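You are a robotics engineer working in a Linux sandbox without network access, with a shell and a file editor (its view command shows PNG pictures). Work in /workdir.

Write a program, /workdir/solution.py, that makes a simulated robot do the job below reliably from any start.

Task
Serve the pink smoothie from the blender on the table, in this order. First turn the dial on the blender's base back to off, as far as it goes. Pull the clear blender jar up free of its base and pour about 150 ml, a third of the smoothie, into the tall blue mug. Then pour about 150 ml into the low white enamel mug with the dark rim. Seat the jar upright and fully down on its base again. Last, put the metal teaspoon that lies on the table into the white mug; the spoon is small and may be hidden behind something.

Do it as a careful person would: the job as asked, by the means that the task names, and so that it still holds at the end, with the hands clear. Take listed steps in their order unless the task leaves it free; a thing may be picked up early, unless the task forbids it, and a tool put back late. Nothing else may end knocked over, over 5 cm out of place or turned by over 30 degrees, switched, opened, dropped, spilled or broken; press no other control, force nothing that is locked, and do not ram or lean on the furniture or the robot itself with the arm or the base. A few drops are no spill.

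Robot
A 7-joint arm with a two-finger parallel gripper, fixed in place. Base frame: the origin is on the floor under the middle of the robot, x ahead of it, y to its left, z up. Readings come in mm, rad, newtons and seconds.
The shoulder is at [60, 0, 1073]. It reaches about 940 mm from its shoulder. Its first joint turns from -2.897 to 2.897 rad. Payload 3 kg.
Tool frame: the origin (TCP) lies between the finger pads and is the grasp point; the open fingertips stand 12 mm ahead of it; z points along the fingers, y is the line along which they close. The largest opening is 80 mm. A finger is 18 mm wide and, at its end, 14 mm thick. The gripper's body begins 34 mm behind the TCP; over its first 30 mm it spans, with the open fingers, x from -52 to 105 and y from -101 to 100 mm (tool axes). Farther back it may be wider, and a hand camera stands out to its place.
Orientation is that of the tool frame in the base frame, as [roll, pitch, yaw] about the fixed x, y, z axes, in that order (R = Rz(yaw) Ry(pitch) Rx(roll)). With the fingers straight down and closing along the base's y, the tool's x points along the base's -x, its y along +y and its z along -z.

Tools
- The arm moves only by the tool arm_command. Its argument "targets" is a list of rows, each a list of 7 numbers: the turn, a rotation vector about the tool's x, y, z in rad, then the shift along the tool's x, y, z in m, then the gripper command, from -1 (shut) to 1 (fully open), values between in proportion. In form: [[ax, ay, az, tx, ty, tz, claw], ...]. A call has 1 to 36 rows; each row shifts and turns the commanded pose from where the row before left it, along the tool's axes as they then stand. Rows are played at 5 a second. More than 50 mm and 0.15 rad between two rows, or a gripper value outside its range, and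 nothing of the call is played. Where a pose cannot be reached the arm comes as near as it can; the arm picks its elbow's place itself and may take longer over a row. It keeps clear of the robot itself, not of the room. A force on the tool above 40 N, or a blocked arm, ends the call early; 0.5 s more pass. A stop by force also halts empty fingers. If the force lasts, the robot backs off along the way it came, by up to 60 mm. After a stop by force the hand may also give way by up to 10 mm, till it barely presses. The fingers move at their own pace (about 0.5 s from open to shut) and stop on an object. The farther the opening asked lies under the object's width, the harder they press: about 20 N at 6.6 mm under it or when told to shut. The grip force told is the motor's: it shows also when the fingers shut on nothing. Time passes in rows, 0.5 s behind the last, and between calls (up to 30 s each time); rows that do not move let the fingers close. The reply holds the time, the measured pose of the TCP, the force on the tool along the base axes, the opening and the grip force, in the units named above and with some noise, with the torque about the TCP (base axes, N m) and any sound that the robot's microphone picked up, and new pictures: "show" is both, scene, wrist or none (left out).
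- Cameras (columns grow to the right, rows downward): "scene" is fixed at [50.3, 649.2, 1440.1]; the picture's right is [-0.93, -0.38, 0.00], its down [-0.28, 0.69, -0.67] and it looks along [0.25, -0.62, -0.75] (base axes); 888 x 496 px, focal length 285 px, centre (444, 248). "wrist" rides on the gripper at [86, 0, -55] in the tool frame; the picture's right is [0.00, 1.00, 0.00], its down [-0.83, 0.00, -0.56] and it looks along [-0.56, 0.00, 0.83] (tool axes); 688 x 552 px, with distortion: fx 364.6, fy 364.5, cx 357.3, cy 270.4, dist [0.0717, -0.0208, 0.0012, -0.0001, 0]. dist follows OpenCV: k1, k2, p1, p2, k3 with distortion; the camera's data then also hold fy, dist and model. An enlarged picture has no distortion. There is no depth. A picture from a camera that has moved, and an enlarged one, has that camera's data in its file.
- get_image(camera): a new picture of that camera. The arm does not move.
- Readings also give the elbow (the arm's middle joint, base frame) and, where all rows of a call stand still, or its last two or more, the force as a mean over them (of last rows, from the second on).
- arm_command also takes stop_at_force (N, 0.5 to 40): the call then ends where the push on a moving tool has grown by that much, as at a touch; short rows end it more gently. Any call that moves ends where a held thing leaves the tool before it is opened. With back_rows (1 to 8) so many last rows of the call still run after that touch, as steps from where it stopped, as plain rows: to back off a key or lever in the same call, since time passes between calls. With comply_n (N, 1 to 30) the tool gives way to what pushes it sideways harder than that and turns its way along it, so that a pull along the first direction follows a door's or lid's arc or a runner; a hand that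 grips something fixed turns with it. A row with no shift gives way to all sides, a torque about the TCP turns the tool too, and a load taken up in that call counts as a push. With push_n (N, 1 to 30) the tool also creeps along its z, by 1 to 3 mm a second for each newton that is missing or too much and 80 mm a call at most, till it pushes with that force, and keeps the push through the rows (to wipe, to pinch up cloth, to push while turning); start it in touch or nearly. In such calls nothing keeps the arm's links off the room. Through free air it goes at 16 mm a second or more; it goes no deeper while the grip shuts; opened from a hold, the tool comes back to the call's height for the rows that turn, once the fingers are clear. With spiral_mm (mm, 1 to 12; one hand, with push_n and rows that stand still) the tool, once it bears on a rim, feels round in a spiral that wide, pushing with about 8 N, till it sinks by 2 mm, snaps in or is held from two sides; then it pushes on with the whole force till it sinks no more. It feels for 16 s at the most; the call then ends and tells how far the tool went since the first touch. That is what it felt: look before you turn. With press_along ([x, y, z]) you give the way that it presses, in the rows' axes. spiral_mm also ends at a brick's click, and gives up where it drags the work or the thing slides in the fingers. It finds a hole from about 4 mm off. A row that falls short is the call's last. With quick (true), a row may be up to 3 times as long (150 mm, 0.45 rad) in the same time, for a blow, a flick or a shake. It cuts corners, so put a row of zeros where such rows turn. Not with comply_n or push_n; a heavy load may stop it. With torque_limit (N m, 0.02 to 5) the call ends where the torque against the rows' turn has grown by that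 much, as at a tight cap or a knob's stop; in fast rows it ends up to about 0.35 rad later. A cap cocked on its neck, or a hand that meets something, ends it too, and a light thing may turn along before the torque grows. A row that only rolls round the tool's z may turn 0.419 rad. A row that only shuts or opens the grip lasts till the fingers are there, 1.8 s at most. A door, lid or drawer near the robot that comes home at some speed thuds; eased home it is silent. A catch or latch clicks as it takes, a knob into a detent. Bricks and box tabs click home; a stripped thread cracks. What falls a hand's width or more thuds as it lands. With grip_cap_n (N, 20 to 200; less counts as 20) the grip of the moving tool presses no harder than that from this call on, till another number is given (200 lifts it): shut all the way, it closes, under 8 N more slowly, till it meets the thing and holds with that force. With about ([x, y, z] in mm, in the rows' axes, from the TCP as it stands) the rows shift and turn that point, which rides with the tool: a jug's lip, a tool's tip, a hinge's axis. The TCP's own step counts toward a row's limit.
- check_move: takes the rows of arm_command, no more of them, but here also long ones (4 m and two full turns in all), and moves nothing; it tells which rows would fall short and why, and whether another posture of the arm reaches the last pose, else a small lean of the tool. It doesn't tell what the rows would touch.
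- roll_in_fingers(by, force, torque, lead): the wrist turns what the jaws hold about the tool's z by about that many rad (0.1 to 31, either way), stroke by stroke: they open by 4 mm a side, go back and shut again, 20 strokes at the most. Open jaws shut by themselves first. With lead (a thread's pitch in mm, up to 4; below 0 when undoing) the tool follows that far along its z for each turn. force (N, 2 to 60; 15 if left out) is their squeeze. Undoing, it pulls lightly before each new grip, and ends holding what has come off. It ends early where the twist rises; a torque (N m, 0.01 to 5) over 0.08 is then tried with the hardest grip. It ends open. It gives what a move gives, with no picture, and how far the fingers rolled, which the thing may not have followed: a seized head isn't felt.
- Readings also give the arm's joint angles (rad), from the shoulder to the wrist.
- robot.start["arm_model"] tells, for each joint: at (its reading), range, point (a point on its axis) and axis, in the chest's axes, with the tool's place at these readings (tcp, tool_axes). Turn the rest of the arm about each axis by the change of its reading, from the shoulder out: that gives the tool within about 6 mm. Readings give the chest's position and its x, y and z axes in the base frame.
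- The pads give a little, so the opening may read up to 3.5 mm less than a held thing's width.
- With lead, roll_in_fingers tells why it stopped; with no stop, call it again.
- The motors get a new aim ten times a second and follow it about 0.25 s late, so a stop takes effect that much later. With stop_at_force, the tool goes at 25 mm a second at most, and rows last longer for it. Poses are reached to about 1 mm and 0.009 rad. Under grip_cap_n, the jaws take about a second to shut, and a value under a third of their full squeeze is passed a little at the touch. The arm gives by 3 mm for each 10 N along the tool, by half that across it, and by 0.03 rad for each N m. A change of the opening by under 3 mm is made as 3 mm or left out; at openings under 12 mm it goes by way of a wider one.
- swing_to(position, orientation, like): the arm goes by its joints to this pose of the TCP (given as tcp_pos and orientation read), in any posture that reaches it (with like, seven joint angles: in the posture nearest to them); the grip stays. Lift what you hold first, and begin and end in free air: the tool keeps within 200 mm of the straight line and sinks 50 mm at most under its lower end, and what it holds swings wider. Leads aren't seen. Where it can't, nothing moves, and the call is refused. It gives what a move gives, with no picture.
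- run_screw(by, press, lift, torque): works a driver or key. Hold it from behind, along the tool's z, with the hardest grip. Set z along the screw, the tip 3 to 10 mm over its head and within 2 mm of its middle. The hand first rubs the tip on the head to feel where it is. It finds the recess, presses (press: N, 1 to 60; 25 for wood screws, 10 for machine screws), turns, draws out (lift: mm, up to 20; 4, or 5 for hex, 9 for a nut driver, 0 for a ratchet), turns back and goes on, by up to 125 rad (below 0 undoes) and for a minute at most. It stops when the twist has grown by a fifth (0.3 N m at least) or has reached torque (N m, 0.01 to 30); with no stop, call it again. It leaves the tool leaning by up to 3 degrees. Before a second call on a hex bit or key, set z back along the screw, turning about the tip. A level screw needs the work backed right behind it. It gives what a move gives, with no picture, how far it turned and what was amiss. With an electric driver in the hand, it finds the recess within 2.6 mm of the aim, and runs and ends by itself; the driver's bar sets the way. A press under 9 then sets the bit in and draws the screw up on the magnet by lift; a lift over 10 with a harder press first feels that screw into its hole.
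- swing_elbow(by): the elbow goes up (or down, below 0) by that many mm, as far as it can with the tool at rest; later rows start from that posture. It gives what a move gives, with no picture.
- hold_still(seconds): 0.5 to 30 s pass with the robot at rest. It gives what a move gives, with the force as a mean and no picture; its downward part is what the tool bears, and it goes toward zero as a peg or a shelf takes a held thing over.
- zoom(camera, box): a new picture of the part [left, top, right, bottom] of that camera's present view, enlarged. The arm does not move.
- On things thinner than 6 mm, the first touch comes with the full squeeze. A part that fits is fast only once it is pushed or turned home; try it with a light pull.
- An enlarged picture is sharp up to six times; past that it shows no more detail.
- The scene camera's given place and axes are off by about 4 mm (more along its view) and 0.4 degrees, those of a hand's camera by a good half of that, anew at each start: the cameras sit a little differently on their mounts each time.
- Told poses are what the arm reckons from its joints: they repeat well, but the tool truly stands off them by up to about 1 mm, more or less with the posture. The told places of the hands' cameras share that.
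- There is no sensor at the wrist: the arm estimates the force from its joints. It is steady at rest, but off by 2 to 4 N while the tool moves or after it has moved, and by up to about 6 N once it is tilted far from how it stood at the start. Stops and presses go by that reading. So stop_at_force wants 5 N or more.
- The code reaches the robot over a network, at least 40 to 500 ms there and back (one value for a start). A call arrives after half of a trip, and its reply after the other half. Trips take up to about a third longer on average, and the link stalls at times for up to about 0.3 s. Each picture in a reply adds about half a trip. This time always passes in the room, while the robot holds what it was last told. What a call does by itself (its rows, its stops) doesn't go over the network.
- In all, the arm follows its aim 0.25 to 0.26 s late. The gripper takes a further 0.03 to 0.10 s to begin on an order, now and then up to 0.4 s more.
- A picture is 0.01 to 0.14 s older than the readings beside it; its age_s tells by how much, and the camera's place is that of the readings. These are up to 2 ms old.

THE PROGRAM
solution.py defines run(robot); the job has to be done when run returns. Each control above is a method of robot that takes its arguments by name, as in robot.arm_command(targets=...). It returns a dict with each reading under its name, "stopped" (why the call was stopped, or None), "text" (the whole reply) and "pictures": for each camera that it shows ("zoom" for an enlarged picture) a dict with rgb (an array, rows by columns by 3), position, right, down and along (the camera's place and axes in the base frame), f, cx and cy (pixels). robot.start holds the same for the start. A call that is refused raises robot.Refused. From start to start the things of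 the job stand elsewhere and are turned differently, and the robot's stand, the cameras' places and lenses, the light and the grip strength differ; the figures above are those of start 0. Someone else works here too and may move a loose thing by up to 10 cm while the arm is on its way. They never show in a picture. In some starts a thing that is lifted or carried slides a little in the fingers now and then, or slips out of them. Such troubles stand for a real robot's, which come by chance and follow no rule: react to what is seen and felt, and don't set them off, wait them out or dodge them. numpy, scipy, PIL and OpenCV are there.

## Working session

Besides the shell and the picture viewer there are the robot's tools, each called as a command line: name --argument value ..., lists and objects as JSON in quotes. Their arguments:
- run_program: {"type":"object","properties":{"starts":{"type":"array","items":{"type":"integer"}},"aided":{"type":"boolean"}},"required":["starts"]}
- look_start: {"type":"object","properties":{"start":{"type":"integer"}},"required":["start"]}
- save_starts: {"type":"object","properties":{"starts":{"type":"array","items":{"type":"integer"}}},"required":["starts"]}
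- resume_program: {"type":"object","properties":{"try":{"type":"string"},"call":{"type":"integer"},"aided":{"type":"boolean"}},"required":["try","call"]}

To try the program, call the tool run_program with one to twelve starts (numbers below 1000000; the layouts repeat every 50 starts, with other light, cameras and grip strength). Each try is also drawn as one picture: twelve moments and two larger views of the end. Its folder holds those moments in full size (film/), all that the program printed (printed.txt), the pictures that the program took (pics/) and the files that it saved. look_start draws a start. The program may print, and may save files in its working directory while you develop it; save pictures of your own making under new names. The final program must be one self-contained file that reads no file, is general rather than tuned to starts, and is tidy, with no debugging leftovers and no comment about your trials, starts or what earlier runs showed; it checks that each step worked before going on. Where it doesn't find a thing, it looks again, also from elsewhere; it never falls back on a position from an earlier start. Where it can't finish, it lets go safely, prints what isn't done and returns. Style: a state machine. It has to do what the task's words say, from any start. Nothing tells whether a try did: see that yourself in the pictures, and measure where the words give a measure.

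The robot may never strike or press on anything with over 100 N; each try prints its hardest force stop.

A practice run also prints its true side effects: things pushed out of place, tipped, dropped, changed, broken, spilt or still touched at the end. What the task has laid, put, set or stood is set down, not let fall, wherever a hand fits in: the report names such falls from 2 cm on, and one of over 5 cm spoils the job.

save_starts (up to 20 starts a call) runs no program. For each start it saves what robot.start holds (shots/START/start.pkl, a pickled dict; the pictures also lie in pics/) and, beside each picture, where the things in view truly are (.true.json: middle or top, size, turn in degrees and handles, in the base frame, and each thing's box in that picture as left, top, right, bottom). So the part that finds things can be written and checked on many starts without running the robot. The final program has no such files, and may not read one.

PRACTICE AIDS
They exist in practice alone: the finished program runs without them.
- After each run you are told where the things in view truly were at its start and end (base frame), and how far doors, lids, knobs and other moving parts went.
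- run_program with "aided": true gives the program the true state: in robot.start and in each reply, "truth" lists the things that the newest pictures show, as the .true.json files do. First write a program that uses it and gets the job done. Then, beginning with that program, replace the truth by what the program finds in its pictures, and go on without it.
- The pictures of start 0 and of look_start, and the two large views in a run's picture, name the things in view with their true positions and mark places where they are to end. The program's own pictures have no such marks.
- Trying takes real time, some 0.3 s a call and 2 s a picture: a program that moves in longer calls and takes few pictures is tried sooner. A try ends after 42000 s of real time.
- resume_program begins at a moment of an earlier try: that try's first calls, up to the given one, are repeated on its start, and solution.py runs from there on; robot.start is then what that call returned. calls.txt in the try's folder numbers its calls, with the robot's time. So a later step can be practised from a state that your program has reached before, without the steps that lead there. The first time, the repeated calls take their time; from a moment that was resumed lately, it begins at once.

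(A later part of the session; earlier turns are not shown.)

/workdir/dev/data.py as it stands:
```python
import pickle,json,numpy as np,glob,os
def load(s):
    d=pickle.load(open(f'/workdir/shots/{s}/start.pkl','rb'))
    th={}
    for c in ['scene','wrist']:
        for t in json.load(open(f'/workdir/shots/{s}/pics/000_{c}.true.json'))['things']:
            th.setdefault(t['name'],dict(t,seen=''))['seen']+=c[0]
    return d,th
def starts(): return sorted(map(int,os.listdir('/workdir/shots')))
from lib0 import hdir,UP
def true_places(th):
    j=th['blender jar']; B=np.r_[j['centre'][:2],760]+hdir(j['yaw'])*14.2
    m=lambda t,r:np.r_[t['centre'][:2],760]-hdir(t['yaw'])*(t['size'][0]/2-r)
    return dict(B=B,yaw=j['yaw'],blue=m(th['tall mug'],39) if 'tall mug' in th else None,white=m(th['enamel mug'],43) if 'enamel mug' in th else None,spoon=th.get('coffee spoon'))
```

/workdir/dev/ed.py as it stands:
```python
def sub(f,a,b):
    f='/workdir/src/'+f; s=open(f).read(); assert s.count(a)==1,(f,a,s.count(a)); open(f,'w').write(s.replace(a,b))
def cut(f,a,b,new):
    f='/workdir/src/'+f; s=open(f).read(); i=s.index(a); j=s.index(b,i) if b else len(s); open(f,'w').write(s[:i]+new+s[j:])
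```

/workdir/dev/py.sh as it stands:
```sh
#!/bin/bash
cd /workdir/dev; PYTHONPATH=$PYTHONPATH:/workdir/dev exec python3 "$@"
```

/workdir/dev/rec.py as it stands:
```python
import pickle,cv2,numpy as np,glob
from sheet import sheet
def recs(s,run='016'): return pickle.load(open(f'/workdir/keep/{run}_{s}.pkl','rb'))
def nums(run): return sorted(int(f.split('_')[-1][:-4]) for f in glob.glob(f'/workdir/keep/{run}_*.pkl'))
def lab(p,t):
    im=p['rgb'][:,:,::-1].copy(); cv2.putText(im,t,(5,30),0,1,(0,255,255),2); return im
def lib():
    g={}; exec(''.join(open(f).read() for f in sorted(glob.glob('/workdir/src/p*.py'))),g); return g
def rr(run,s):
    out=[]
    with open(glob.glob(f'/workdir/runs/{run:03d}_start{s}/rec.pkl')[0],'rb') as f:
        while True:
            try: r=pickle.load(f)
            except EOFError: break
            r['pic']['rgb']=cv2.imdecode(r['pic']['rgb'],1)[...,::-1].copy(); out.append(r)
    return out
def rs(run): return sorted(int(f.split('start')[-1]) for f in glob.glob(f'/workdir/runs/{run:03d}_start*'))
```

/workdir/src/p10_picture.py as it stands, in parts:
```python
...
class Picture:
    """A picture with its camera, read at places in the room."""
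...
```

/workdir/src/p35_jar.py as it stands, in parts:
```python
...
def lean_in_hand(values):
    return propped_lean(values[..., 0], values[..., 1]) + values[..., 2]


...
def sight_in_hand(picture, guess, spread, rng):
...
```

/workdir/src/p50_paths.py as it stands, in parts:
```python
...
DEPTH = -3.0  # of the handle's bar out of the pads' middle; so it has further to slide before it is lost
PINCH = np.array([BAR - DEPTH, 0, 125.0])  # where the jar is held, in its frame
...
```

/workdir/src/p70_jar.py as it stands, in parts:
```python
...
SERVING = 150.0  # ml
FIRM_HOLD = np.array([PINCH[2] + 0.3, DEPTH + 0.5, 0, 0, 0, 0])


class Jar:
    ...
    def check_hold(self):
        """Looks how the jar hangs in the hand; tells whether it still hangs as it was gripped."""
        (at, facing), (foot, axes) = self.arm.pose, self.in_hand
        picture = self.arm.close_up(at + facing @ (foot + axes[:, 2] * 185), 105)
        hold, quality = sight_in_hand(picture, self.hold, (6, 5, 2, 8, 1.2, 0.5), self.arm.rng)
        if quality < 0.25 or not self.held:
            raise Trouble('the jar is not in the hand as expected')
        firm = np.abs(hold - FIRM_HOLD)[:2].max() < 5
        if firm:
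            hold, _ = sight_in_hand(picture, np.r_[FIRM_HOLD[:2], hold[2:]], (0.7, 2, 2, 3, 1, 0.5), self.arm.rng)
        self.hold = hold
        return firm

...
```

```bash
cd /workdir/dev; cat fake.py | head -40; cat ../src/p10_picture.py | sed -n 1,60p; grep -n "close_up" -A28 ../src/p30_arm.py | head -80; grep -n "PINCH\b.*=\|DEPTH.*=" ../src/*
```

```text
from rec import *
from data import *
import time
globals().update(lib())
np.set_printoptions(suppress=True,precision=1,linewidth=200)
class Fake:
    class Refused(Exception): pass
    def __init__(s,d): s.start=d
def world(s):
    d,th=load(s); L=true_places(th)
    if L['blue'] is None or L['white'] is None or L['spoon'] is None: return None
    room=Room(); a=Arm(Fake(d),room); B=L['B']; yaw=L['yaw']
    room.put('blender',*[(B+heading(yaw+45+k)*50,48,0,62) for k in (0,90,180,270)],(B,83,0,85),(B,72,0,108),(B,65,0,156),(B+heading(yaw-90)*86,20,40,82)); room.put('jar',(B,66,135,300),(B,75,300,358),(B+heading(yaw+150)*90,25,180,340)); room.clear_ground('blender',B,95)
    room.clear_ground('dial',B+heading(yaw-90)*150,110); room.clear_ground('handle',B+heading(yaw+150)*400,300)
    blue=Mug('blue',125,39,34.3,5,10,L['blue'],th['tall mug']['yaw']); white=Mug('white',80,43,39,3,12.6,L['white'],th['enamel mug']['yaw'])
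    for m in (blue,white): put(room,m)
    return a,room,B,yaw,blue,white,L['spoon']
def put(room,m):
    room.put(m.name,(m.at,m.radius+1,0,m.height),(m.at+heading(m.handle)*58,20,0,m.height-10)); room.clear_ground(m.name,m.at,90)
# ---------------------------------------------------------------- pictures

CAMERA_AT = np.array([85.6, 0.0, -54.6])
CAMERA_AXES = turn(Y, -34.23) @ turn(UP, 90)
FINGER_SLOPE = 0.2  # the fingers may hide whatever lies farther below the hand camera's axis


class Picture:
    """A picture with its camera, read at places in the room."""

    def __init__(self, data, on_hand=True, mount_error=(0, 0, 0)):
        self.rgb = np.asarray(data['rgb'], np.float32)
        self.axes = np.column_stack([data['right'], data['down'], data['along']])
        facing = self.axes @ CAMERA_AXES.T
        self.tool = data['position'] - facing @ CAMERA_AT, facing
        self.eye = data['position'] + facing @ mount_error
        self.focal = np.array([data['f'], data.get('fy') or data['f']], float)
        self.centre = np.array([data['cx'], data['cy']], float)
        self.lens = data.get('dist')
        self.size = np.array(self.rgb.shape[1::-1])
        self.on_hand = on_hand

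    def pixels(self, points):
        ray = (points - self.eye) @ self.axes
        slope = ray[..., :2] / np.maximum(ray[..., 2:], 1e-3)
        if self.lens is not None:
            k1, k2, p1, p2 = self.lens[:4]
            x, y = slope[..., 0], slope[..., 1]
            r2 = np.minimum(x * x + y * y, 2.2)
            gain = 1 + k1 * r2 + k2 * r2 * r2
            slope = np.stack([x * gain + 2 * p1 * x * y + p2 * (r2 + 2 * x * x),
                              y * gain + p1 * (r2 + 2 * y * y) + 2 * p2 * x * y], -1)
        return self.centre + self.focal * slope

    def shows(self, points, past_fingers=True):
        pixels = self.pixels(points)
        inside = ((pixels > 2) & (pixels < self.size - 2)).all(-1)
        if self.on_hand and past_fingers:
            inside &= pixels[..., 1] < self.centre[1] + self.focal[1] * FINGER_SLOPE
        return inside

    def behind_fingers(self, points, opening):
        x, y, z = np.moveaxis((points - self.eye) @ self.tool[1], -1, 0)
        share = (9 - CAMERA_AT[0]) / np.minimum(x, -1)  # of the way to each point, where it passes the fingers
        return (share < 1) & (CAMERA_AT[2] + share * z < 16) & (np.abs(share * y) > opening / 2 - 4)

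    def scale(self, point):
        """Pixels per mm at a place."""
        return self.focal[0] / max((point - self.eye) @ self.axes[:, 2], 1.0)

    def blurred(self, sigma):
        return cv2.GaussianBlur(self.rgb, (0, 0), max(sigma, 0.5))

    def sample(self, points, image=None):
        return read(self.rgb if image is None else image, self.pixels(points))


def read(image, pixels):
    """An image's values at any array of pixel places."""
    flat = np.clip(pixels.reshape(-1, 2) - 0.5, -1e4, 1e4).astype(np.float32)
270:    def close_up(self, target, reach):
271-        """An enlarged picture from the hand of what lies within reach of a target."""
272-        at, facing = self.pose
273-        view, target = self.first_view, self.first_view.tool[0] + self.first_view.tool[1] @ ((target - at) @ facing)
274-        half = np.minimum(max(reach * view.scale(target), 46) * view.size / view.size[1], view.size / 2)
275-        middle = np.clip(view.pixels(target), half, view.size - half)
276-        reply = self.call('zoom', camera='wrist', box=[int(v) for v in (*(middle - half), *(middle + half))])
277-        return Picture(reply['pictures']['zoom'], mount_error=np.median(self.mount_errors, 0))
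278-
279-
../src/p50_paths.py:39:DEPTH = -3.0  # of the handle's bar out of the pads' middle; so it has further to slide before it is lost
../src/p50_paths.py:40:PINCH = np.array([BAR - DEPTH, 0, 125.0])  # where the jar is held, in its frame
```

```bash
cd /workdir/dev; cat > h37.py <<'E'
from fake import *
import sys
run=int(sys.argv[1])
rng=np.random.default_rng(0)
for s in rs(run):
    R=[r for r in rr(run,s) if 'tip' in r['who'] and 'check_hold' in r['who']]
    out=[]
    for r in R:
        p=Picture(r['pic'],mount_error=r['mount'])
        h,q=sight_in_hand(p,r['hold'],(6,5,2,8,1.2,0.5),rng)
        a,qa=sight_in_hand(p,np.r_[FIRM_HOLD[:2],h[2:]],(0.7,2,2,3,1,0.5),rng)
        g=np.r_[FIRM_HOLD[0],-0.5,h[2:]]; g[2]+=lean_in_hand(h)-lean_in_hand(g)
        b,qb=sight_in_hand(p,g,(0.7,1,2,3,1,0.5),rng)
        out.append((lean_in_hand(h),h[0],h[1],lean_in_hand(a),a[1],lean_in_hand(b),b[1]))
    o=np.array(out)
    print(s); print('  free',o[:,0],o[:,1],o[:,2]); print('  old ',o[:,3],o[:,4]); print('  new ',o[:,5],o[:,6],flush=True)
E
(timeout 570 ./py.sh h37.py 39 > ../tmp/h37_39.txt 2>&1 &); timeout 570 ./py.sh h37.py 31 > ../tmp/h37_31.txt 2>&1; sleep 5; cat ../tmp/h37_39.txt ../tmp/h37_31.txt
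```

```text
6001
  free [49.  48.9 48.8 48.9 49.  48.9 48.8 48.9] [127.2 127.4 127.2 127.1 127.3 126.9 127.3 127.1] [-0.4 -0.4  0.1 -0.3 -0.7 -0.4 -0.7 -1. ]
  old  [49.2 49.1 49.  49.2 49.4 49.1 49.2 49. ] [-0.2  0.3 -0.5 -0.4 -0.6 -0.3 -0.6 -0.7]
  new  [49.3 49.2 49.1 49.3 49.5 49.3 49.  49.2] [ 0.8 -0.  -0.6 -0.3 -0.3 -0.5 -0.2 -0.2]
6002
  free [50.6 50.4 50.4 50.4 50.3 50.6 50.6 50.6] [127.4 127.4 127.3 127.3 127.6 126.6 126.6 126.5] [-0.4 -0.1  0.2 -0.1 -0.3  0.3  0.2  0.2]
  old  [50.8 50.6 50.7 50.8 50.8 50.9 50.8 50.8] [-0.7  0.2  0.8  0.   0.3  0.6  0.2  0.1]
  new  [51.  50.9 50.8 50.9 50.9 50.8 50.8 50.8] [0.1 0.4 0.6 0.2 0.5 0.4 0.5 0.2]
6004
  free [50.8 50.7 50.6 50.6 51.  50.8 51.  51. ] [126.1 126.5 126.8 126.7 125.4 125.8 125.6 125.6] [ 0.4 -0.7 -0.8 -0.7 -0.2 -0.4 -0.7 -0.9]
  old  [50.8 50.8 50.8 50.8 50.9 50.9 51.  51. ] [-0.2 -1.2 -0.7 -1.  -0.3 -0.9 -1.  -0.9]
  new  [50.9 50.8 50.8 50.8 50.9 50.9 51.1 51. ] [-0.1 -0.3 -0.2 -0.4 -0.3 -0.7 -0.5 -0.6]
6009
  free [49.1 49.1 49.  49.2 49.  49.3 49.2 49.5 46.3] [127.4 127.6 127.5 127.  126.9 126.5 127.  126.1 126.6] [-0.3 -0.3 -0.2 -0.5 -0.8 -0.3 -1.  -0.  -0.8]
  old  [49.5 49.4 49.5 49.5 49.4 49.4 49.4 49.6 46.5] [-0.3 -0.4 -0.8 -0.7 -0.6 -0.2 -0.6  0.1 -0.5]
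  new  [49.5 49.5 49.6 49.5 49.4 49.5 49.5 49.5 46.6] [-0.4  0.1  0.2 -0.2 -0.4 -0.2 -0.1  0.2 -0.4]
6011
  free [48.8 48.1 48.2 48.6 49.  48.7 48.6 48.6] [126.9 128.2 127.8 126.9 126.9 126.9 127.  127. ] [-0.7 -0.4 -0.5  0.7 -0.4 -0.5 -0.5 -0.4]
  old  [49.  48.9 48.9 48.7 49.  48.8 48.7 49. ] [-0.9 -0.4 -0.8  0.2 -0.3 -0.2 -0.7 -0.3]
  new  [49.1 48.7 48.7 48.7 49.  48.8 48.8 48.9] [-0.   0.6  0.7  1.1 -0.2 -0.1 -0.2 -0. ]
6012
  free [50.3 50.4 50.4 50.4 50.3 50.5 50.3 50.4] [127.  126.8 126.8 126.9 127.  126.6 126.8 126.7] [-0.4  0.1 -0.1 -0.2  0.3 -0.5 -0.2 -0.4]
  old  [50.6 50.7 50.6 50.6 50.9 50.7 50.5 50.5] [-0.3  0.4  0.   0.   0.3 -0.4  0.2 -0.1]
  new  [50.6 50.6 50.7 50.6 50.7 50.7 50.5 50.7] [ 0.1  0.5  0.3  0.3  0.1 -0.1 -0.2 -0.1]
6013
  free [48.2 48.1 48.1 48.2 48.2 48.2 48.1 48.2 45.8] [127.2 127.3 127.2 127.2 127.2 127.2 127.3 127.3 127.2] [-0.   0.1  0.5  0.3 -0.6 -0.4 -0.4 -0.4 -0.8]
  old  [48.6 48.5 48.5 48.5 48.5 48.5 48.5 48.5 46. ] [ 0.  -0.2  0.   0.7 -0.5 -0.3 -0.5 -1.  -0.5]
  new  [48.4 48.4 48.3 48.4 48.5 48.3 48.5 48.4 46.1] [ 0.3  0.4  0.5  0.2  0.1 -0.  -0.3 -0.3  0.2]
6019
  free [48.1 48.4 47.7 48.1 48.3 48.4 48.1 48.3] [128.2 127.  128.5 127.5 127.3 127.1 127.5 127.1] [0.6 0.8 1.2 0.2 0.2 0.1 0.8 0.5]
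  old  [48.7 49.2 49.2 48.4 48.7 48.9 48.9 48.8] [ 0.9 -1.9 -2.7  0.3  0.1  0.5 -0.4  1. ]
  new  [48.8 48.7 48.7 48.5 49.  48.9 48.7 48.8] [1.  0.7 0.  0.4 0.3 0.3 0.2 0. ]
6022
  free [49.2 48.9 48.9 48.8 48.8 48.9 48.9 49.1] [126.9 127.4 127.4 127.4 127.  127.4 126.9 126.7] [-0.2 -1.  -0.7 -0.6 -0.5 -0.9 -0.3 -0.7]
  old  [49.4 49.2 49.2 49.4 49.2 49.4 49.2 49.2] [-0.3 -1.  -1.3 -1.4 -0.3 -0.8 -0.3 -0.5]
  new  [49.5 49.4 49.2 49.  49.2 49.2 49.2 49.4] [ 0.   0.1  0.2  0.1  0.2 -0.2 -0.2 -0.3]
3003
  free [49.3 49.2 49.2 49.3 49.3 49.6] [126.8 126.7 126.6 126.8 126.  125.5] [-1.  -0.6 -0.4 -1.1 -0.8 -0.6]
  old  [49.6 49.1 49.3 49.5 49.5 49.6] [-0.9 -0.2 -1.1 -1.1 -0.2 -0.5]
  new  [49.5 49.3 49.4 49.4 49.6 49.6] [-0.4  0.1 -1.1 -0.6 -0.1 -0.4]
3007
  free [51.6 51.3 51.4 51.4 51.4 51.4] [125.8 126.4 126.5 126.2 126.  126. ] [ 0.1 -0.3 -0.7 -0.6 -0.4 -0.2]
  old  [51.8 51.4 51.4 51.5 51.4 51.4] [ 0.  -0.9 -0.4 -0.8 -0.3 -0.2]
  new  [51.9 51.5 51.5 51.6 51.5 51.5] [ 0.2  0.  -0.4 -0.2 -0.2 -0.3]
3015
  free [49.8 49.6 49.8 49.7 50.2 49.8 49.8] [127.7 127.8 127.2 127.6 126.7 127.1 127.3] [-0.6 -0.2 -0.1 -0.6 -0.1  0.2 -0.7]
  old  [50.2 50.6 50.6 49.9 50.5 50.6 50.7] [-0.4 -0.8 -0.2 -0.5 -0.2  0.3 -0.6]
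  new  [50.3 50.5 50.5 50.6 50.7 50.6 50.6] [ 0.1  0.5  0.1 -0.2  0.1  0.5  0.1]
4005
  free [48.  47.9 48.  48.2 47.9 44.8 44.7] [128.6 128.4 128.3 127.1 127.4 127.8 127.8] [-1.4 -0.7 -1.5  0.4  0.1 -1.2 -0.9]
  old  [48.4 48.6 48.5 48.4 48.5 45.1 45.2] [-0.8 -1.  -0.9 -0.  -0.4 -0.2 -0.7]
  new  [48.8 48.6 48.6 48.3 48.7 45.2 45.3] [ 0.3  0.3  0.4  0.1 -0.2 -0.2 -0.4]
4008
  free [50.4 50.3 50.4 50.6 50.7 50.5] [126.7 126.6 126.5 126.  125.8 126.2] [-0.8 -0.6 -1.2 -0.8 -1.  -1.1]
  old  [50.7 50.4 50.6 50.6 50.9 50.6] [-0.8 -0.7 -0.9 -1.1 -1.1 -1.3]
  new  [50.7 50.5 50.6 50.7 50.8 50.7] [-0.1 -0.3 -0.6 -0.5 -0.8 -0.7]
4016
  free [49.4 49.3 49.4 49.2 49.4 49.2] [126.9 127.4 127.5 127.7 127.3 127.7] [-0.2 -1.5 -1.3 -1.1 -1.4 -1.5]
  old  [49.7 49.8 49.7 49.9 49.8 49.8] [-0.3 -2.2 -0.8 -1.1 -0.8 -1. ]
  new  [49.6 49.9 49.8 49.8 49.9 49.5] [-0.1 -0.4 -0.2 -0.4  0.1 -0.6]
4018
  free [51.1 50.9 51.1 50.9 51.2 51.2] [126.5 126.4 126.  127.3 126.3 126.2] [-0.4 -0.1  0.1 -0.7 -0.4 -0.4]
  old  [51.2 51.1 51.1 51.3 51.3 51.3] [-0.1 -0.2 -0.2 -0.4 -0.4 -0.5]
  new  [51.3 51.2 51.1 51.2 51.4 51.3] [-0.   0.1 -0.  -0.   0.2 -0.2]
4020
  free [50.9 50.6 50.6 50.8 51.  50.8] [126.3 126.4 126.4 126.1 125.4 126.1] [-0.2 -0.2 -0.3  0.4  0.6 -0.1]
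  old  [51.1 50.6 50.7 50.8 51.  50.9] [-0.1 -0.  -0.4  0.7  0.2  0. ]
  new  [50.9 50.7 50.8 50.8 51.  50.9] [-0.1 -0.3 -0.   0.4  0.  -0. ]
4021
  free [49.7 49.9 49.6 49.6 49.7 49.9] [127.  126.2 126.8 126.5 126.1 126.1] [-0.6  0.2  0.2 -0.3 -0.  -0.4]
  old  [50.1 50.1 49.9 49.7 49.7 49.9] [-0.5  0.2 -0.5 -0.2  0.2 -0.6]
  new  [50.  50.  50.  49.7 49.7 50. ] [-0.2  0.3  0.1  0.3  0.2 -0.4]
4026
  free [51.  50.9 51.  50.7 50.6 50.8] [125.8 126.  125.7 126.5 126.8 126.2] [-1.1 -0.4 -0.3 -1.2 -1.2 -1.5]
  old  [51.2 51.  51.  51.1 50.9 51. ] [-0.7 -0.  -0.3 -1.6 -1.  -1.6]
  new  [51.1 51.  51.1 51.1 50.9 51.1] [-0.4 -0.1 -0.4 -0.9 -0.5 -0.8]
4027
  free [50.5 50.6 50.5 50.8 50.9 50.8] [127.4 126.8 127.  126.3 125.8 125.9] [-1.6 -1.2 -1.4 -1.2 -0.7 -0.7]
  old  [50.7 50.8 50.8 51.  51.  50.9] [-1.  -1.2 -1.1 -0.9 -0.8 -0.5]
  new  [50.9 50.8 50.8 50.9 51.  50.8] [-0.6 -0.7 -0.6 -0.5 -0.6 -0.5]
4033
  free [50.1 49.8 49.8 50.  50.  50. ] [126.2 126.4 126.2 126.  126.1 126.1] [-0.6 -0.5 -0.3 -0.6 -0.7 -0.7]
  old  [50.1 49.9 49.8 50.1 50.1 50. ] [-0.7 -1.  -0.6 -0.7 -0.5 -0.7]
  new  [50.2 50.  49.9 50.1 50.1 50.1] [-0.1 -0.2 -0.2 -0.5 -0.4 -0.5]
```

```bash
cd /workdir; dev/py.sh - <<'E'
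from ed import *
sub('p70_jar.py',"""            hold, _ = sight_in_hand(picture, np.r_[FIRM_HOLD[:2], hold[2:]], (0.7, 2, 2, 3, 1, 0.5), self.arm.rng)
""","""            guess = np.r_[FIRM_HOLD[0], LOADED_DEPTH, hold[2:]]
            guess[2] += lean_in_hand(hold) - lean_in_hand(guess)
            hold, _ = sight_in_hand(picture, guess, (0.7, 1, 2, 3, 1, 0.5), self.arm.rng)
""")
sub('p70_jar.py',"""FIRM_HOLD = np.array([PINCH[2] + 0.3, DEPTH + 0.5, 0, 0, 0, 0])
""","""FIRM_HOLD = np.array([PINCH[2] + 0.3, DEPTH + 0.5, 0, 0, 0, 0])
LOADED_DEPTH = -0.5  # of the handle's bar, once the jar's weight has settled in the pads
""")
E
cat src/p00_base.py; sed -n 60,100p src/p10_picture.py; cat src/p20_kin.py src/p30_arm.py
```

```text
"""Serve the smoothie: dial off, pour into both mugs, seat the jar, put the spoon into the white mug.

Lengths are in mm and angles in degrees (joints in rad). Places are in the robot's base frame.
A pose is a pair (position, rotation matrix).
"""
import warnings
from collections import Counter
from contextlib import contextmanager, nullcontext, suppress
from dataclasses import dataclass, replace
from enum import Enum, auto
from itertools import chain, product

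import cv2
import numpy as np
from scipy.optimize import brentq, minimize
from scipy.spatial.transform import Rotation as Rot

X, Y, UP = np.eye(3)
TABLE = 760.0


class Trouble(Exception):
    """A step did not work out."""


class Missing(Trouble):
    """A whole search did not find a thing."""


# ---------------------------------------------------------------- geometry

def unit(v):
    v = np.asarray(v, float)
    return v / np.linalg.norm(v, axis=-1, keepdims=True)


def heading(angle):
    angle = np.radians(angle)
    return np.stack([np.cos(angle), np.sin(angle), 0 * angle], -1)


def bearing(v):
    return np.degrees(np.arctan2(v[..., 1], v[..., 0]))


def wrap(angle):
    return (angle + 180) % 360 - 180


def apart(a, b):
    """The distance between two places, seen from above."""
    return np.linalg.norm(np.asarray(a)[..., :2] - np.asarray(b)[..., :2], axis=-1)


def turn(axis, angle):
    return Rot.from_rotvec(np.multiply.outer(np.radians(angle), unit(axis))).as_matrix()


def frame(z, x):
    z = unit(z)
    x = unit(x - z * (x @ z))
    return np.column_stack([x, np.cross(z, x), z])


def circle(count):
    return heading(np.arange(count) * 360 / count)


def offset(a, b):
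    """The turn (a rotation vector, in rad) and the shift from pose a to pose b, along the axes of a."""
    return Rot.from_matrix(a[1].T @ b[1]).as_rotvec(), (b[0] - a[0]) @ a[1]


def between(a, b, step, swing):
    """Evenly spaced poses that lead from pose a to pose b."""
    spin, shift = offset(a, b)
    count = int(max(np.linalg.norm(shift) / step, np.degrees(np.linalg.norm(spin)) / swing)) + 1
    return [(a[0] + (b[0] - a[0]) * s, a[1] @ Rot.from_rotvec(spin * s).as_matrix())
            for s in np.arange(1, count + 1) / count]


def ramp(value, low, high):
    return np.clip((value - low) / (high - low), 0, 1)


def refine(score, start, steps, rounds=300):
    """The nearest peak of a score, and its height."""
    start = np.asarray(start, float)
    simplex = start + np.vstack([np.zeros(len(start)), np.diag(steps)])
    best = minimize(lambda v: -score(v), start, method='Nelder-Mead',
                    options={'initial_simplex': simplex, 'xatol': 0.03, 'fatol': 1e-4, 'maxfev': rounds})
    return best.x, -best.fun


    flat = np.clip(pixels.reshape(-1, 2) - 0.5, -1e4, 1e4).astype(np.float32)
    padded = np.pad(flat, ((0, 1024 - len(flat) % 1024), (0, 0))).reshape(-1, 1024, 2)
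    values = cv2.remap(image, padded, None, cv2.INTER_LINEAR, borderMode=cv2.BORDER_REPLICATE)
    return values.reshape(-1, *image.shape[2:])[:len(flat)].reshape(*pixels.shape[:-1], *image.shape[2:])


def grid(centre, reach, step):
    """A level square of places round a centre; its rows run along y and its columns along x."""
    span = np.arange(-int(reach / step), int(reach / step) + 1) * step
    x, y = np.meshgrid(span, span)
    return centre + np.stack([x, y, 0 * x], -1)


def map_reader(places, values):
    """A function that reads values, given on a grid of places, at any other places."""
    step = apart(places[0, 0], places[0, 1])
    return lambda at: read(values, (at - places[0, 0])[..., :2] / step + 0.5)


def disc(radius):
    return cv2.getStructuringElement(cv2.MORPH_ELLIPSE, (int(radius) * 2 + 1,) * 2)


def mount_error(picture, opening):
    """How far the hand camera sits off its told place, from the seams between the white fingers and their dark pads."""
    at, facing = picture.tool
    seam = np.vstack([np.linspace((9, 9.1, 9), (9, 9.1, -5), 14), np.linspace((8, 7.6, -6), (-7, 7.6, -6), 7)])
    seam = seam + Y * opening / 2
    light = picture.blurred(1).mean(-1)

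    def score(error, gap=0.3):
        white, dark = (np.vstack([seam + Y * s, (seam + Y * s) * [1, -1, 1]]) for s in (gap, -gap))
        white, dark = (picture.sample(at + (side - error[..., None, :]) @ facing.T, light) for side in (white, dark))
        return (np.tanh((white - dark) / 80) * ramp(white, 60, 200)).mean(-1)

    errors = np.array(list(product(np.arange(-10, 10.1, 0.8), repeat=3)))
    return refine(score, errors[score(errors, 0.6).argmax()], [0.4] * 3)[0]


# ---------------------------------------------------------------- the arm and the room it moves in

HAND_SKIN = np.array(
    [(0, y, -57, 23) for y in range(-84, 85, 21)] + [(0, y, -84, 28) for y in range(-78, 79, 26)]
    + [(0, 0, -140, 52), (0, -70, -122, 32), (0, 70, -122, 32), (-40, 0, -65, 25), (95, 0, -67, 22),
       (60, 0, -85, 12), (0, -15, -22, 15), (0, 15, -22, 15)], float)
WRIST_SKIN = np.array([(0, 0, -190, 54), (0, 0, -250, 54)], float)


class Kinematics:
    """The arm's joints and a skin of spheres, for many postures at once."""

    def __init__(self, start):
        model = start['arm_model']
        chest, axes = np.array(start['chest position']), np.array(start['chest axes'])
        self.home = np.array(model['at'])
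        self.low, self.high = np.array(model['range']).T
        self.points = chest + np.array(model['point']) @ axes
        self.axes = np.array([unit(a) for a in np.array(model['axis']) @ axes])
        self.tcp = np.array(start['tcp_pos'])
        self.tool = Rot.from_euler('xyz', start['orientation']).as_matrix()
        self.cross = np.cross(np.eye(3)[None], self.axes[:, None, :])
        self.shoulder = self.points[1]
        elbow, wrist = self.points[3], self.points[5]
        upper, hinge, fore, side = self.axes[2:6]
        skin = [(2, self.shoulder + upper * s, 62) for s in (130, 200, 270)]
        skin += [(3, elbow + hinge * s, 60) for s in (-55, 0, 55)]
        skin += [(4, wrist - fore * back + side * out, r) for back, out, r in (
            (300, 0, 62), (230, 0, 60), (180, 45, 52), (130, 80, 42), (80, 90, 44), (0, 78, 56), (0, 35, 56))]
        skin += [(5, wrist - side * 5, 54)]
        for link, balls in ((5, WRIST_SKIN), (6, HAND_SKIN)):
            skin += [(link, self.tcp + self.tool @ ball[:3], ball[3]) for ball in balls]
        self.link = np.array([s[0] for s in skin])
        self.hand = self.link == 6
        self.skin = np.array([s[1] for s in skin])
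        self.radii = np.array([s[2] for s in skin], float)

    def links(self, q):
        turn, shift = np.tile(np.eye(3), (len(q), 1, 1)), np.zeros((len(q), 3))
        turns, shifts = [], []
        for k, point, angle in zip(self.cross, self.points, (q - self.home).T):
            angle = angle[:, None, None]
            after = turn @ (np.eye(3) + np.sin(angle) * k + (1 - np.cos(angle)) * (k @ k))
            turn, shift = after, shift + (turn - after) @ point
            turns.append(turn)
            shifts.append(shift)
        return np.stack(turns, 1), np.stack(shifts, 1)

    def tool_pose(self, q):
        turns, shifts = self.links(q)
        return turns[:, 6] @ self.tcp + shifts[:, 6], turns[:, 6] @ self.tool

    def spheres(self, q):
        turns, shifts = self.links(q)
        return np.einsum('nsij,sj->nsi', turns[:, self.link], self.skin) + shifts[:, self.link]

    def solve(self, q, p, R, steps=40):
        """Postures near q that put the tool at (p, R), and which of them got there."""
        for _ in range(steps):
            turns, shifts = self.links(q)
            tcp = turns[:, 6] @ self.tcp + shifts[:, 6]
            twist = Rot.from_matrix(R @ (turns[:, 6] @ self.tool).transpose(0, 2, 1)).as_rotvec()
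            error = np.hstack([(p - tcp) / 300, twist])
            miss = np.linalg.norm(error, axis=1)
            if miss.max() < 1e-3:
                break
            axes = np.einsum('nkij,kj->nki', turns, self.axes)
            points = np.einsum('nkij,kj->nki', turns, self.points) + shifts
            jac = np.concatenate([np.cross(axes, tcp[:, None] - points) / 300, axes], 2)
            for _ in range(2):
                gram = jac.transpose(0, 2, 1) @ jac + 2e-3 * np.eye(6)
                step = (jac @ np.linalg.solve(gram, error[..., None]))[..., 0]
                stuck = ((q <= self.low) & (step < 0)) | ((q >= self.high) & (step > 0))
                jac = jac * ~stuck[..., None]
            step *= np.minimum(1, 0.4 / np.maximum(np.abs(step).max(1, keepdims=True), 1e-9))
            q = np.clip(q + step, self.low, self.high)
        return q, miss < 4e-3

    def slack(self, q):
        """How far the postures are from the joints' stops and from a stretched elbow, in rad."""
        return np.minimum(np.minimum(q - self.low, self.high - q).min(-1), q[..., 3] - 0.55)

    def seeds(self, count, rng):
        return rng.uniform(self.low, self.high, (count, 7)) * [0.6, 0.8, 0.7, 1, 0.9, 1, 1]


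class Room:
    """What the arm keeps clear of: known things as upright cylinders, unknown ones as a bank round the job."""

    MAST = np.array([(-165, 165, 45, 0, 1500), (-125, 157, 85, 1480, 1650), (60, 0, 85, 0, 1120)], float)
    WAYS = circle(48)[:, :2]

    def __init__(self):
        self.things = {}
        self.ground = {'robot': (0, 0, 330)}
        self.clutter = None  # a function that tells how deep places lie in unknown things that were seen

    def put(self, name, *cylinders):
        """Each cylinder is (place, radius, height over the table of its foot, and of its top)."""
        self.things[name] = [(*at[:2], radius, TABLE + foot, TABLE + top) for at, radius, foot, top in cylinders]

    def clear_ground(self, name, at, radius):
        self.ground[name] = (*at[:2], radius)

    @contextmanager
    def without(self, name):
        parts = self.things.pop(name, [])
        try:
            yield
        finally:
            self.things[name] = parts

    def beyond(self, points):
        """How far places lie outside the ground that the things of the job and the robot span."""
        discs = np.array(list(self.ground.values()), float)
        edge = (discs[:, :2] @ self.WAYS.T + discs[:, 2:]).max(0)
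        return (points[..., :2] @ self.WAYS.T - edge).max(-1)

    def to_things(self, points, ignore=()):
        cylinders = [c for name, parts in self.things.items() if name not in ignore for c in parts]
        gaps = to_cylinders(points, cylinders) if cylinders else np.full(points.shape[:-1], np.inf)
        return np.minimum(gaps, to_bank(points, self.clutter(points))) if self.clutter else gaps

    def gaps(self, points, ignore=()):
        height = points[..., 2] - TABLE
        bank = np.maximum(to_bank(points, self.beyond(points)), height - (300 if self.things else 365))
        flat = 0 if 'flat things' in ignore else 28
        return np.minimum(np.minimum(height - flat, bank), self.to_things(points, ignore))

    def in_sight(self, eye, targets, ignore=(), margin=0):
        return np.all([self.to_things(targets + share * (eye - targets), ignore) > margin
                       for share in np.linspace(0.01, 0.8, 30)], 0)


def to_bank(points, depth):
    """The distance to things of unknown height, for places that lie so far past their edge."""
    return np.maximum(-depth, (points[..., 2] - TABLE - 110 - depth) / 1.4)


def to_cylinders(points, cylinders):
    cylinders = np.asarray(cylinders)
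    side = apart(points[..., None, :], cylinders) - cylinders[:, 2]
    over = np.maximum(points[..., None, 2] - cylinders[:, 4], cylinders[:, 3] - points[..., None, 2])
    return (np.hypot(np.maximum(side, 0), np.maximum(over, 0)) + np.minimum(np.maximum(side, over), 0)).min(-1)


NO_LOAD = np.zeros((0, 4))
FELL_SHORT = 'the arm fell short'


class Arm:
    """Moves, grips and looks."""

    def __init__(self, robot, room):
        self.robot, self.room = robot, room
        self.state = robot.start
        self.kin = Kinematics(robot.start)
        self.rng = np.random.default_rng(1)
        self.opening = float(np.clip(self.width, 0, 80))
        self.first_view = Picture(robot.start['pictures']['wrist'])
        self.mount_errors = [mount_error(self.first_view, self.width)]
        self.load = NO_LOAD  # spheres round what the hand holds, in the tool's frame

    @property
    def pose(self):
        return np.array(self.state['tcp_pos'], float), Rot.from_euler('xyz', self.state['orientation']).as_matrix()

    @property
    def joints(self):
        return np.array(self.state['joint angles'], float)

    @property
    def width(self):
        return self.state['grip_width']

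    def call(self, tool, **arguments):
        reply = getattr(self.robot, tool)(**arguments)
        if 'tcp_pos' in reply:
            self.state = reply
        return reply

    def play(self, rows, **options):
        """Plays rows of (turn, shift in mm); tells why they were stopped, if they were."""
        rows = [[*map(float, spin), *map(float, shift / 1000), self.opening / 40 - 1] for spin, shift in rows]
        return self.call('arm_command', targets=rows, **options)['stopped']

    def follow(self, poses, speed=150.0, spin=35.0, rest=0, **options):
        """Takes the tool through poses at no more than speed (mm/s) and spin (degrees/s); tells what stopped it."""
        steps = [self.pose]
        for goal in poses:
            steps += between(steps[-1], goal, speed / 5, spin / 5)
        steps += steps[-1:] * rest
        for first in range(0, len(steps) - 1, 36):
            leg = steps[first:first + 37]
            stopped = self.play([offset(a, b) for a, b in zip(leg, leg[1:])], **options)
            if stopped:
                return stopped
            if (np.linalg.norm(offset(self.pose, leg[-1]), axis=1) > (0.12, 15)).any():
                return FELL_SHORT
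        return None

    def move(self, poses, **options):
        """Follows poses that should be free."""
        stopped = self.follow(poses, **options)
        if stopped:
            raise Trouble(stopped)

    def touch(self, pose, force=7):
        """Creeps to a pose, or till the tool meets something; tells how far short of it the tool stays."""
        self.follow([pose], speed=8, stop_at_force=force)
        return np.linalg.norm(self.pose[0] - pose[0])

    @contextmanager
    def way_back(self, *poses):
        """Backs out through these poses if there is trouble."""
        try:
            yield
        except Trouble:
            self.follow(poses, speed=60, spin=20)
            raise

    def grip(self, opening, rows=2, **options):
        self.opening = float(opening)
        self.play([np.zeros((2, 3))] * rows, **options)
        return self.width

    @contextmanager
    def loaded(self, load):
        """Plans as if the hand held another load."""
        real, self.load = self.load, load
        try:
            yield
        finally:
            self.load = real

    def clearance(self, postures, ignore=()):
        """The least gap between the arm and the room; only the hand and its load may come near what is ignored."""
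        balls, radii, hand = self.kin.spheres(postures), self.kin.radii, self.kin.hand
        at, facing = self.kin.tool_pose(postures)
        load = at[:, None] + self.load[:, :3] @ facing.transpose(0, 2, 1)
        return np.hstack([self.room.gaps(balls[:, ~hand]) - radii[~hand],
                          self.room.gaps(balls[:, hand], ignore) - radii[hand],
                          self.room.gaps(load, (*ignore, 'flat things')) - self.load[:, 3],
                          to_cylinders(balls[:, 6:], Room.MAST) - radii[6:] - 10,
                          to_cylinders(balls[:, :6], Room.MAST[:2]) - radii[:6] - 10]).min(1)

    def rehearse(self, postures, paths, which, ignore=()):
        """Follows paths in thought, one from each posture; tells the room left on each, and its postures."""
        at, facing = (np.array([[pose[part] for pose in path] for path in paths])[which] for part in (0, 1))
        margin, postures, traces = np.full(len(which), np.inf), postures.copy(), []
        for last, step in zip([0, *range(at.shape[1])], range(at.shape[1])):
            shift = at[:, step] - at[:, last]
            spin = Rot.from_matrix(facing[:, step] @ facing[:, last].swapaxes(1, 2)).as_rotvec()
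            count = int(np.linalg.norm(shift, axis=1).max() / 45) + 1
            for share in np.arange(1, count + 1) / count:
                live = np.flatnonzero(margin > -20)
                if len(live):
                    goal = at[live, last] + shift[live] * share, Rot.from_rotvec(spin[live] * share).as_matrix()
                    postures[live], reached = self.kin.solve(postures[live], goal[0], goal[1] @ facing[live, last], 10)
                    room = np.minimum(self.clearance(postures[live], ignore), self.kin.slack(postures[live]) * 130)
                    margin[live] = np.minimum(margin[live], np.where(reached, room, -100))
            traces.append(postures.copy())
        return margin, np.stack(traces, 1)

    def options(self, paths, ignore=(), tries=8):
        """Ways to follow some paths: the number of the path, the room left on it and the postures along it."""
        which = np.repeat(np.arange(len(paths)), tries)
        seeds = self.kin.seeds(len(which), self.rng)
        seeds[::tries] = self.joints
        first, _ = self.kin.solve(seeds, *(np.array([path[0][part] for path in paths])[which] for part in (0, 1)))
        return which, *self.rehearse(first, paths, which, ignore)

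    def way_is_free(self, a, b, need):
        line = np.linspace(a, b, int(np.abs(a - b).max() / 0.05) + 2)
        return self.clearance(line).min() >= need and self.kin.tool_pose(line)[1][:, 2, 2].max() < 0.45

    def ways(self, goal):
        """Free ways through the joints' space to a posture, the shorter ones first."""
        here = self.joints
        need = min(35, self.clearance(np.array([here, goal])).min() - 3)
        if self.way_is_free(here, goal, need):
            yield [goal]
        scatter = self.rng.normal(size=(600, 7)) * np.linspace(0.1, 1.0, 600)[:, None]
        vias = np.clip((here + goal) / 2 + scatter, self.kin.low + 0.2, self.kin.high - 0.2)
        for via in vias[(self.clearance(vias) > 50) & (self.kin.slack(vias) > 0.1)][:120]:
            if self.way_is_free(here, via, need) and self.way_is_free(via, goal, need):
                yield [via, goal]

    def swing(self, posture):
        at, facing = self.kin.tool_pose(posture[None])
        with warnings.catch_warnings():
            warnings.simplefilter('ignore')
            angles = Rot.from_matrix(facing[0]).as_euler('xyz')
        try:
            reply = self.call('swing_to', position=at[0].tolist(), orientation=angles.tolist(), like=posture.tolist())
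        except self.robot.Refused:
            return False
        if reply['stopped']:
            raise Trouble(reply['stopped'])
        return True

    def cut(self, a, b, longest):
        """Postures that lead from a to b in swings so short and straight that the robot takes no other way."""
        at = self.kin.tool_pose(np.linspace(a, b, 9))[0]
        bulge = np.linalg.norm(at - np.linspace(at[0], at[-1], 9), axis=1).max()
        if np.abs(a - b).max() < longest and bulge < 90 and at[:, 2].min() > at[[0, -1], 2].min() - 25:
            return [b]
        return self.cut(a, (a + b) / 2, longest) + self.cut((a + b) / 2, b, longest)

    def travel(self, goal):
        """Goes to a posture by the joints; tells whether there was a way."""
        for attempt in range(4):
            way = next(self.ways(goal), None)
            if way is None:
                return False
            stops = [stop for a, b in zip([self.joints] + way, way) for stop in self.cut(a, b, 1.5 / (attempt + 1))]
            if all(self.swing(stop) for stop in stops):
                return True
        return False

    def take(self, which, margin, traces, costs=0.0, need=8):
        """Goes to the start of the handiest of some options, and tells its path's number; None if none has room."""
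        cost = costs + 0.7 * np.linalg.norm(traces[:, 0] - self.joints, axis=1) + 60 / np.clip(margin, 1, 60)
        for k in [k for k in np.argsort(cost) if margin[k] > need][:6]:
            if self.travel(traces[k, 0]):
                return which[k]
        return None

    def go_to_start(self, paths, costs=0.0, ignore=(), need=8, tries=8):
        """Goes to the first pose of the handiest of some paths, and tells its number; None if none has room."""
        if not paths:
            return None
        which, margin, traces = self.options(paths, ignore, tries)
        return self.take(which, margin, traces, np.broadcast_to(costs, len(paths))[which], need)

    def aim(self, target, eyes, costs=0.0):
        """Points the hand camera at a target from one of some places; tells whether it could."""
        rolls = circle(8)
        paths = []
        for eye, top in product(eyes, rolls):
            facing = frame(target - eye, top + UP * 0.01) @ turn(Y, 21)
            paths.append([(eye - facing @ CAMERA_AT, facing)])
        costs = np.repeat(np.broadcast_to(costs, len(eyes)), len(rolls))
        return self.go_to_start(paths, costs, need=25) is not None

    def picture(self, camera='wrist'):
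        data = self.call('get_image', camera=camera)['pictures'][camera]
        if camera != 'wrist':
            return Picture(data, on_hand=False)
        if len(self.mount_errors) < 5 and self.width > 75:
            self.mount_errors.append(mount_error(Picture(data), self.width))
        return Picture(data, mount_error=np.median(self.mount_errors, 0))

    def close_up(self, target, reach):
        """An enlarged picture from the hand of what lies within reach of a target."""
        at, facing = self.pose
        view, target = self.first_view, self.first_view.tool[0] + self.first_view.tool[1] @ ((target - at) @ facing)
        half = np.minimum(max(reach * view.scale(target), 46) * view.size / view.size[1], view.size / 2)
        middle = np.clip(view.pixels(target), half, view.size - half)
        reply = self.call('zoom', camera='wrist', box=[int(v) for v in (*(middle - half), *(middle + half))])
        return Picture(reply['pictures']['zoom'], mount_error=np.median(self.mount_errors, 0))
```

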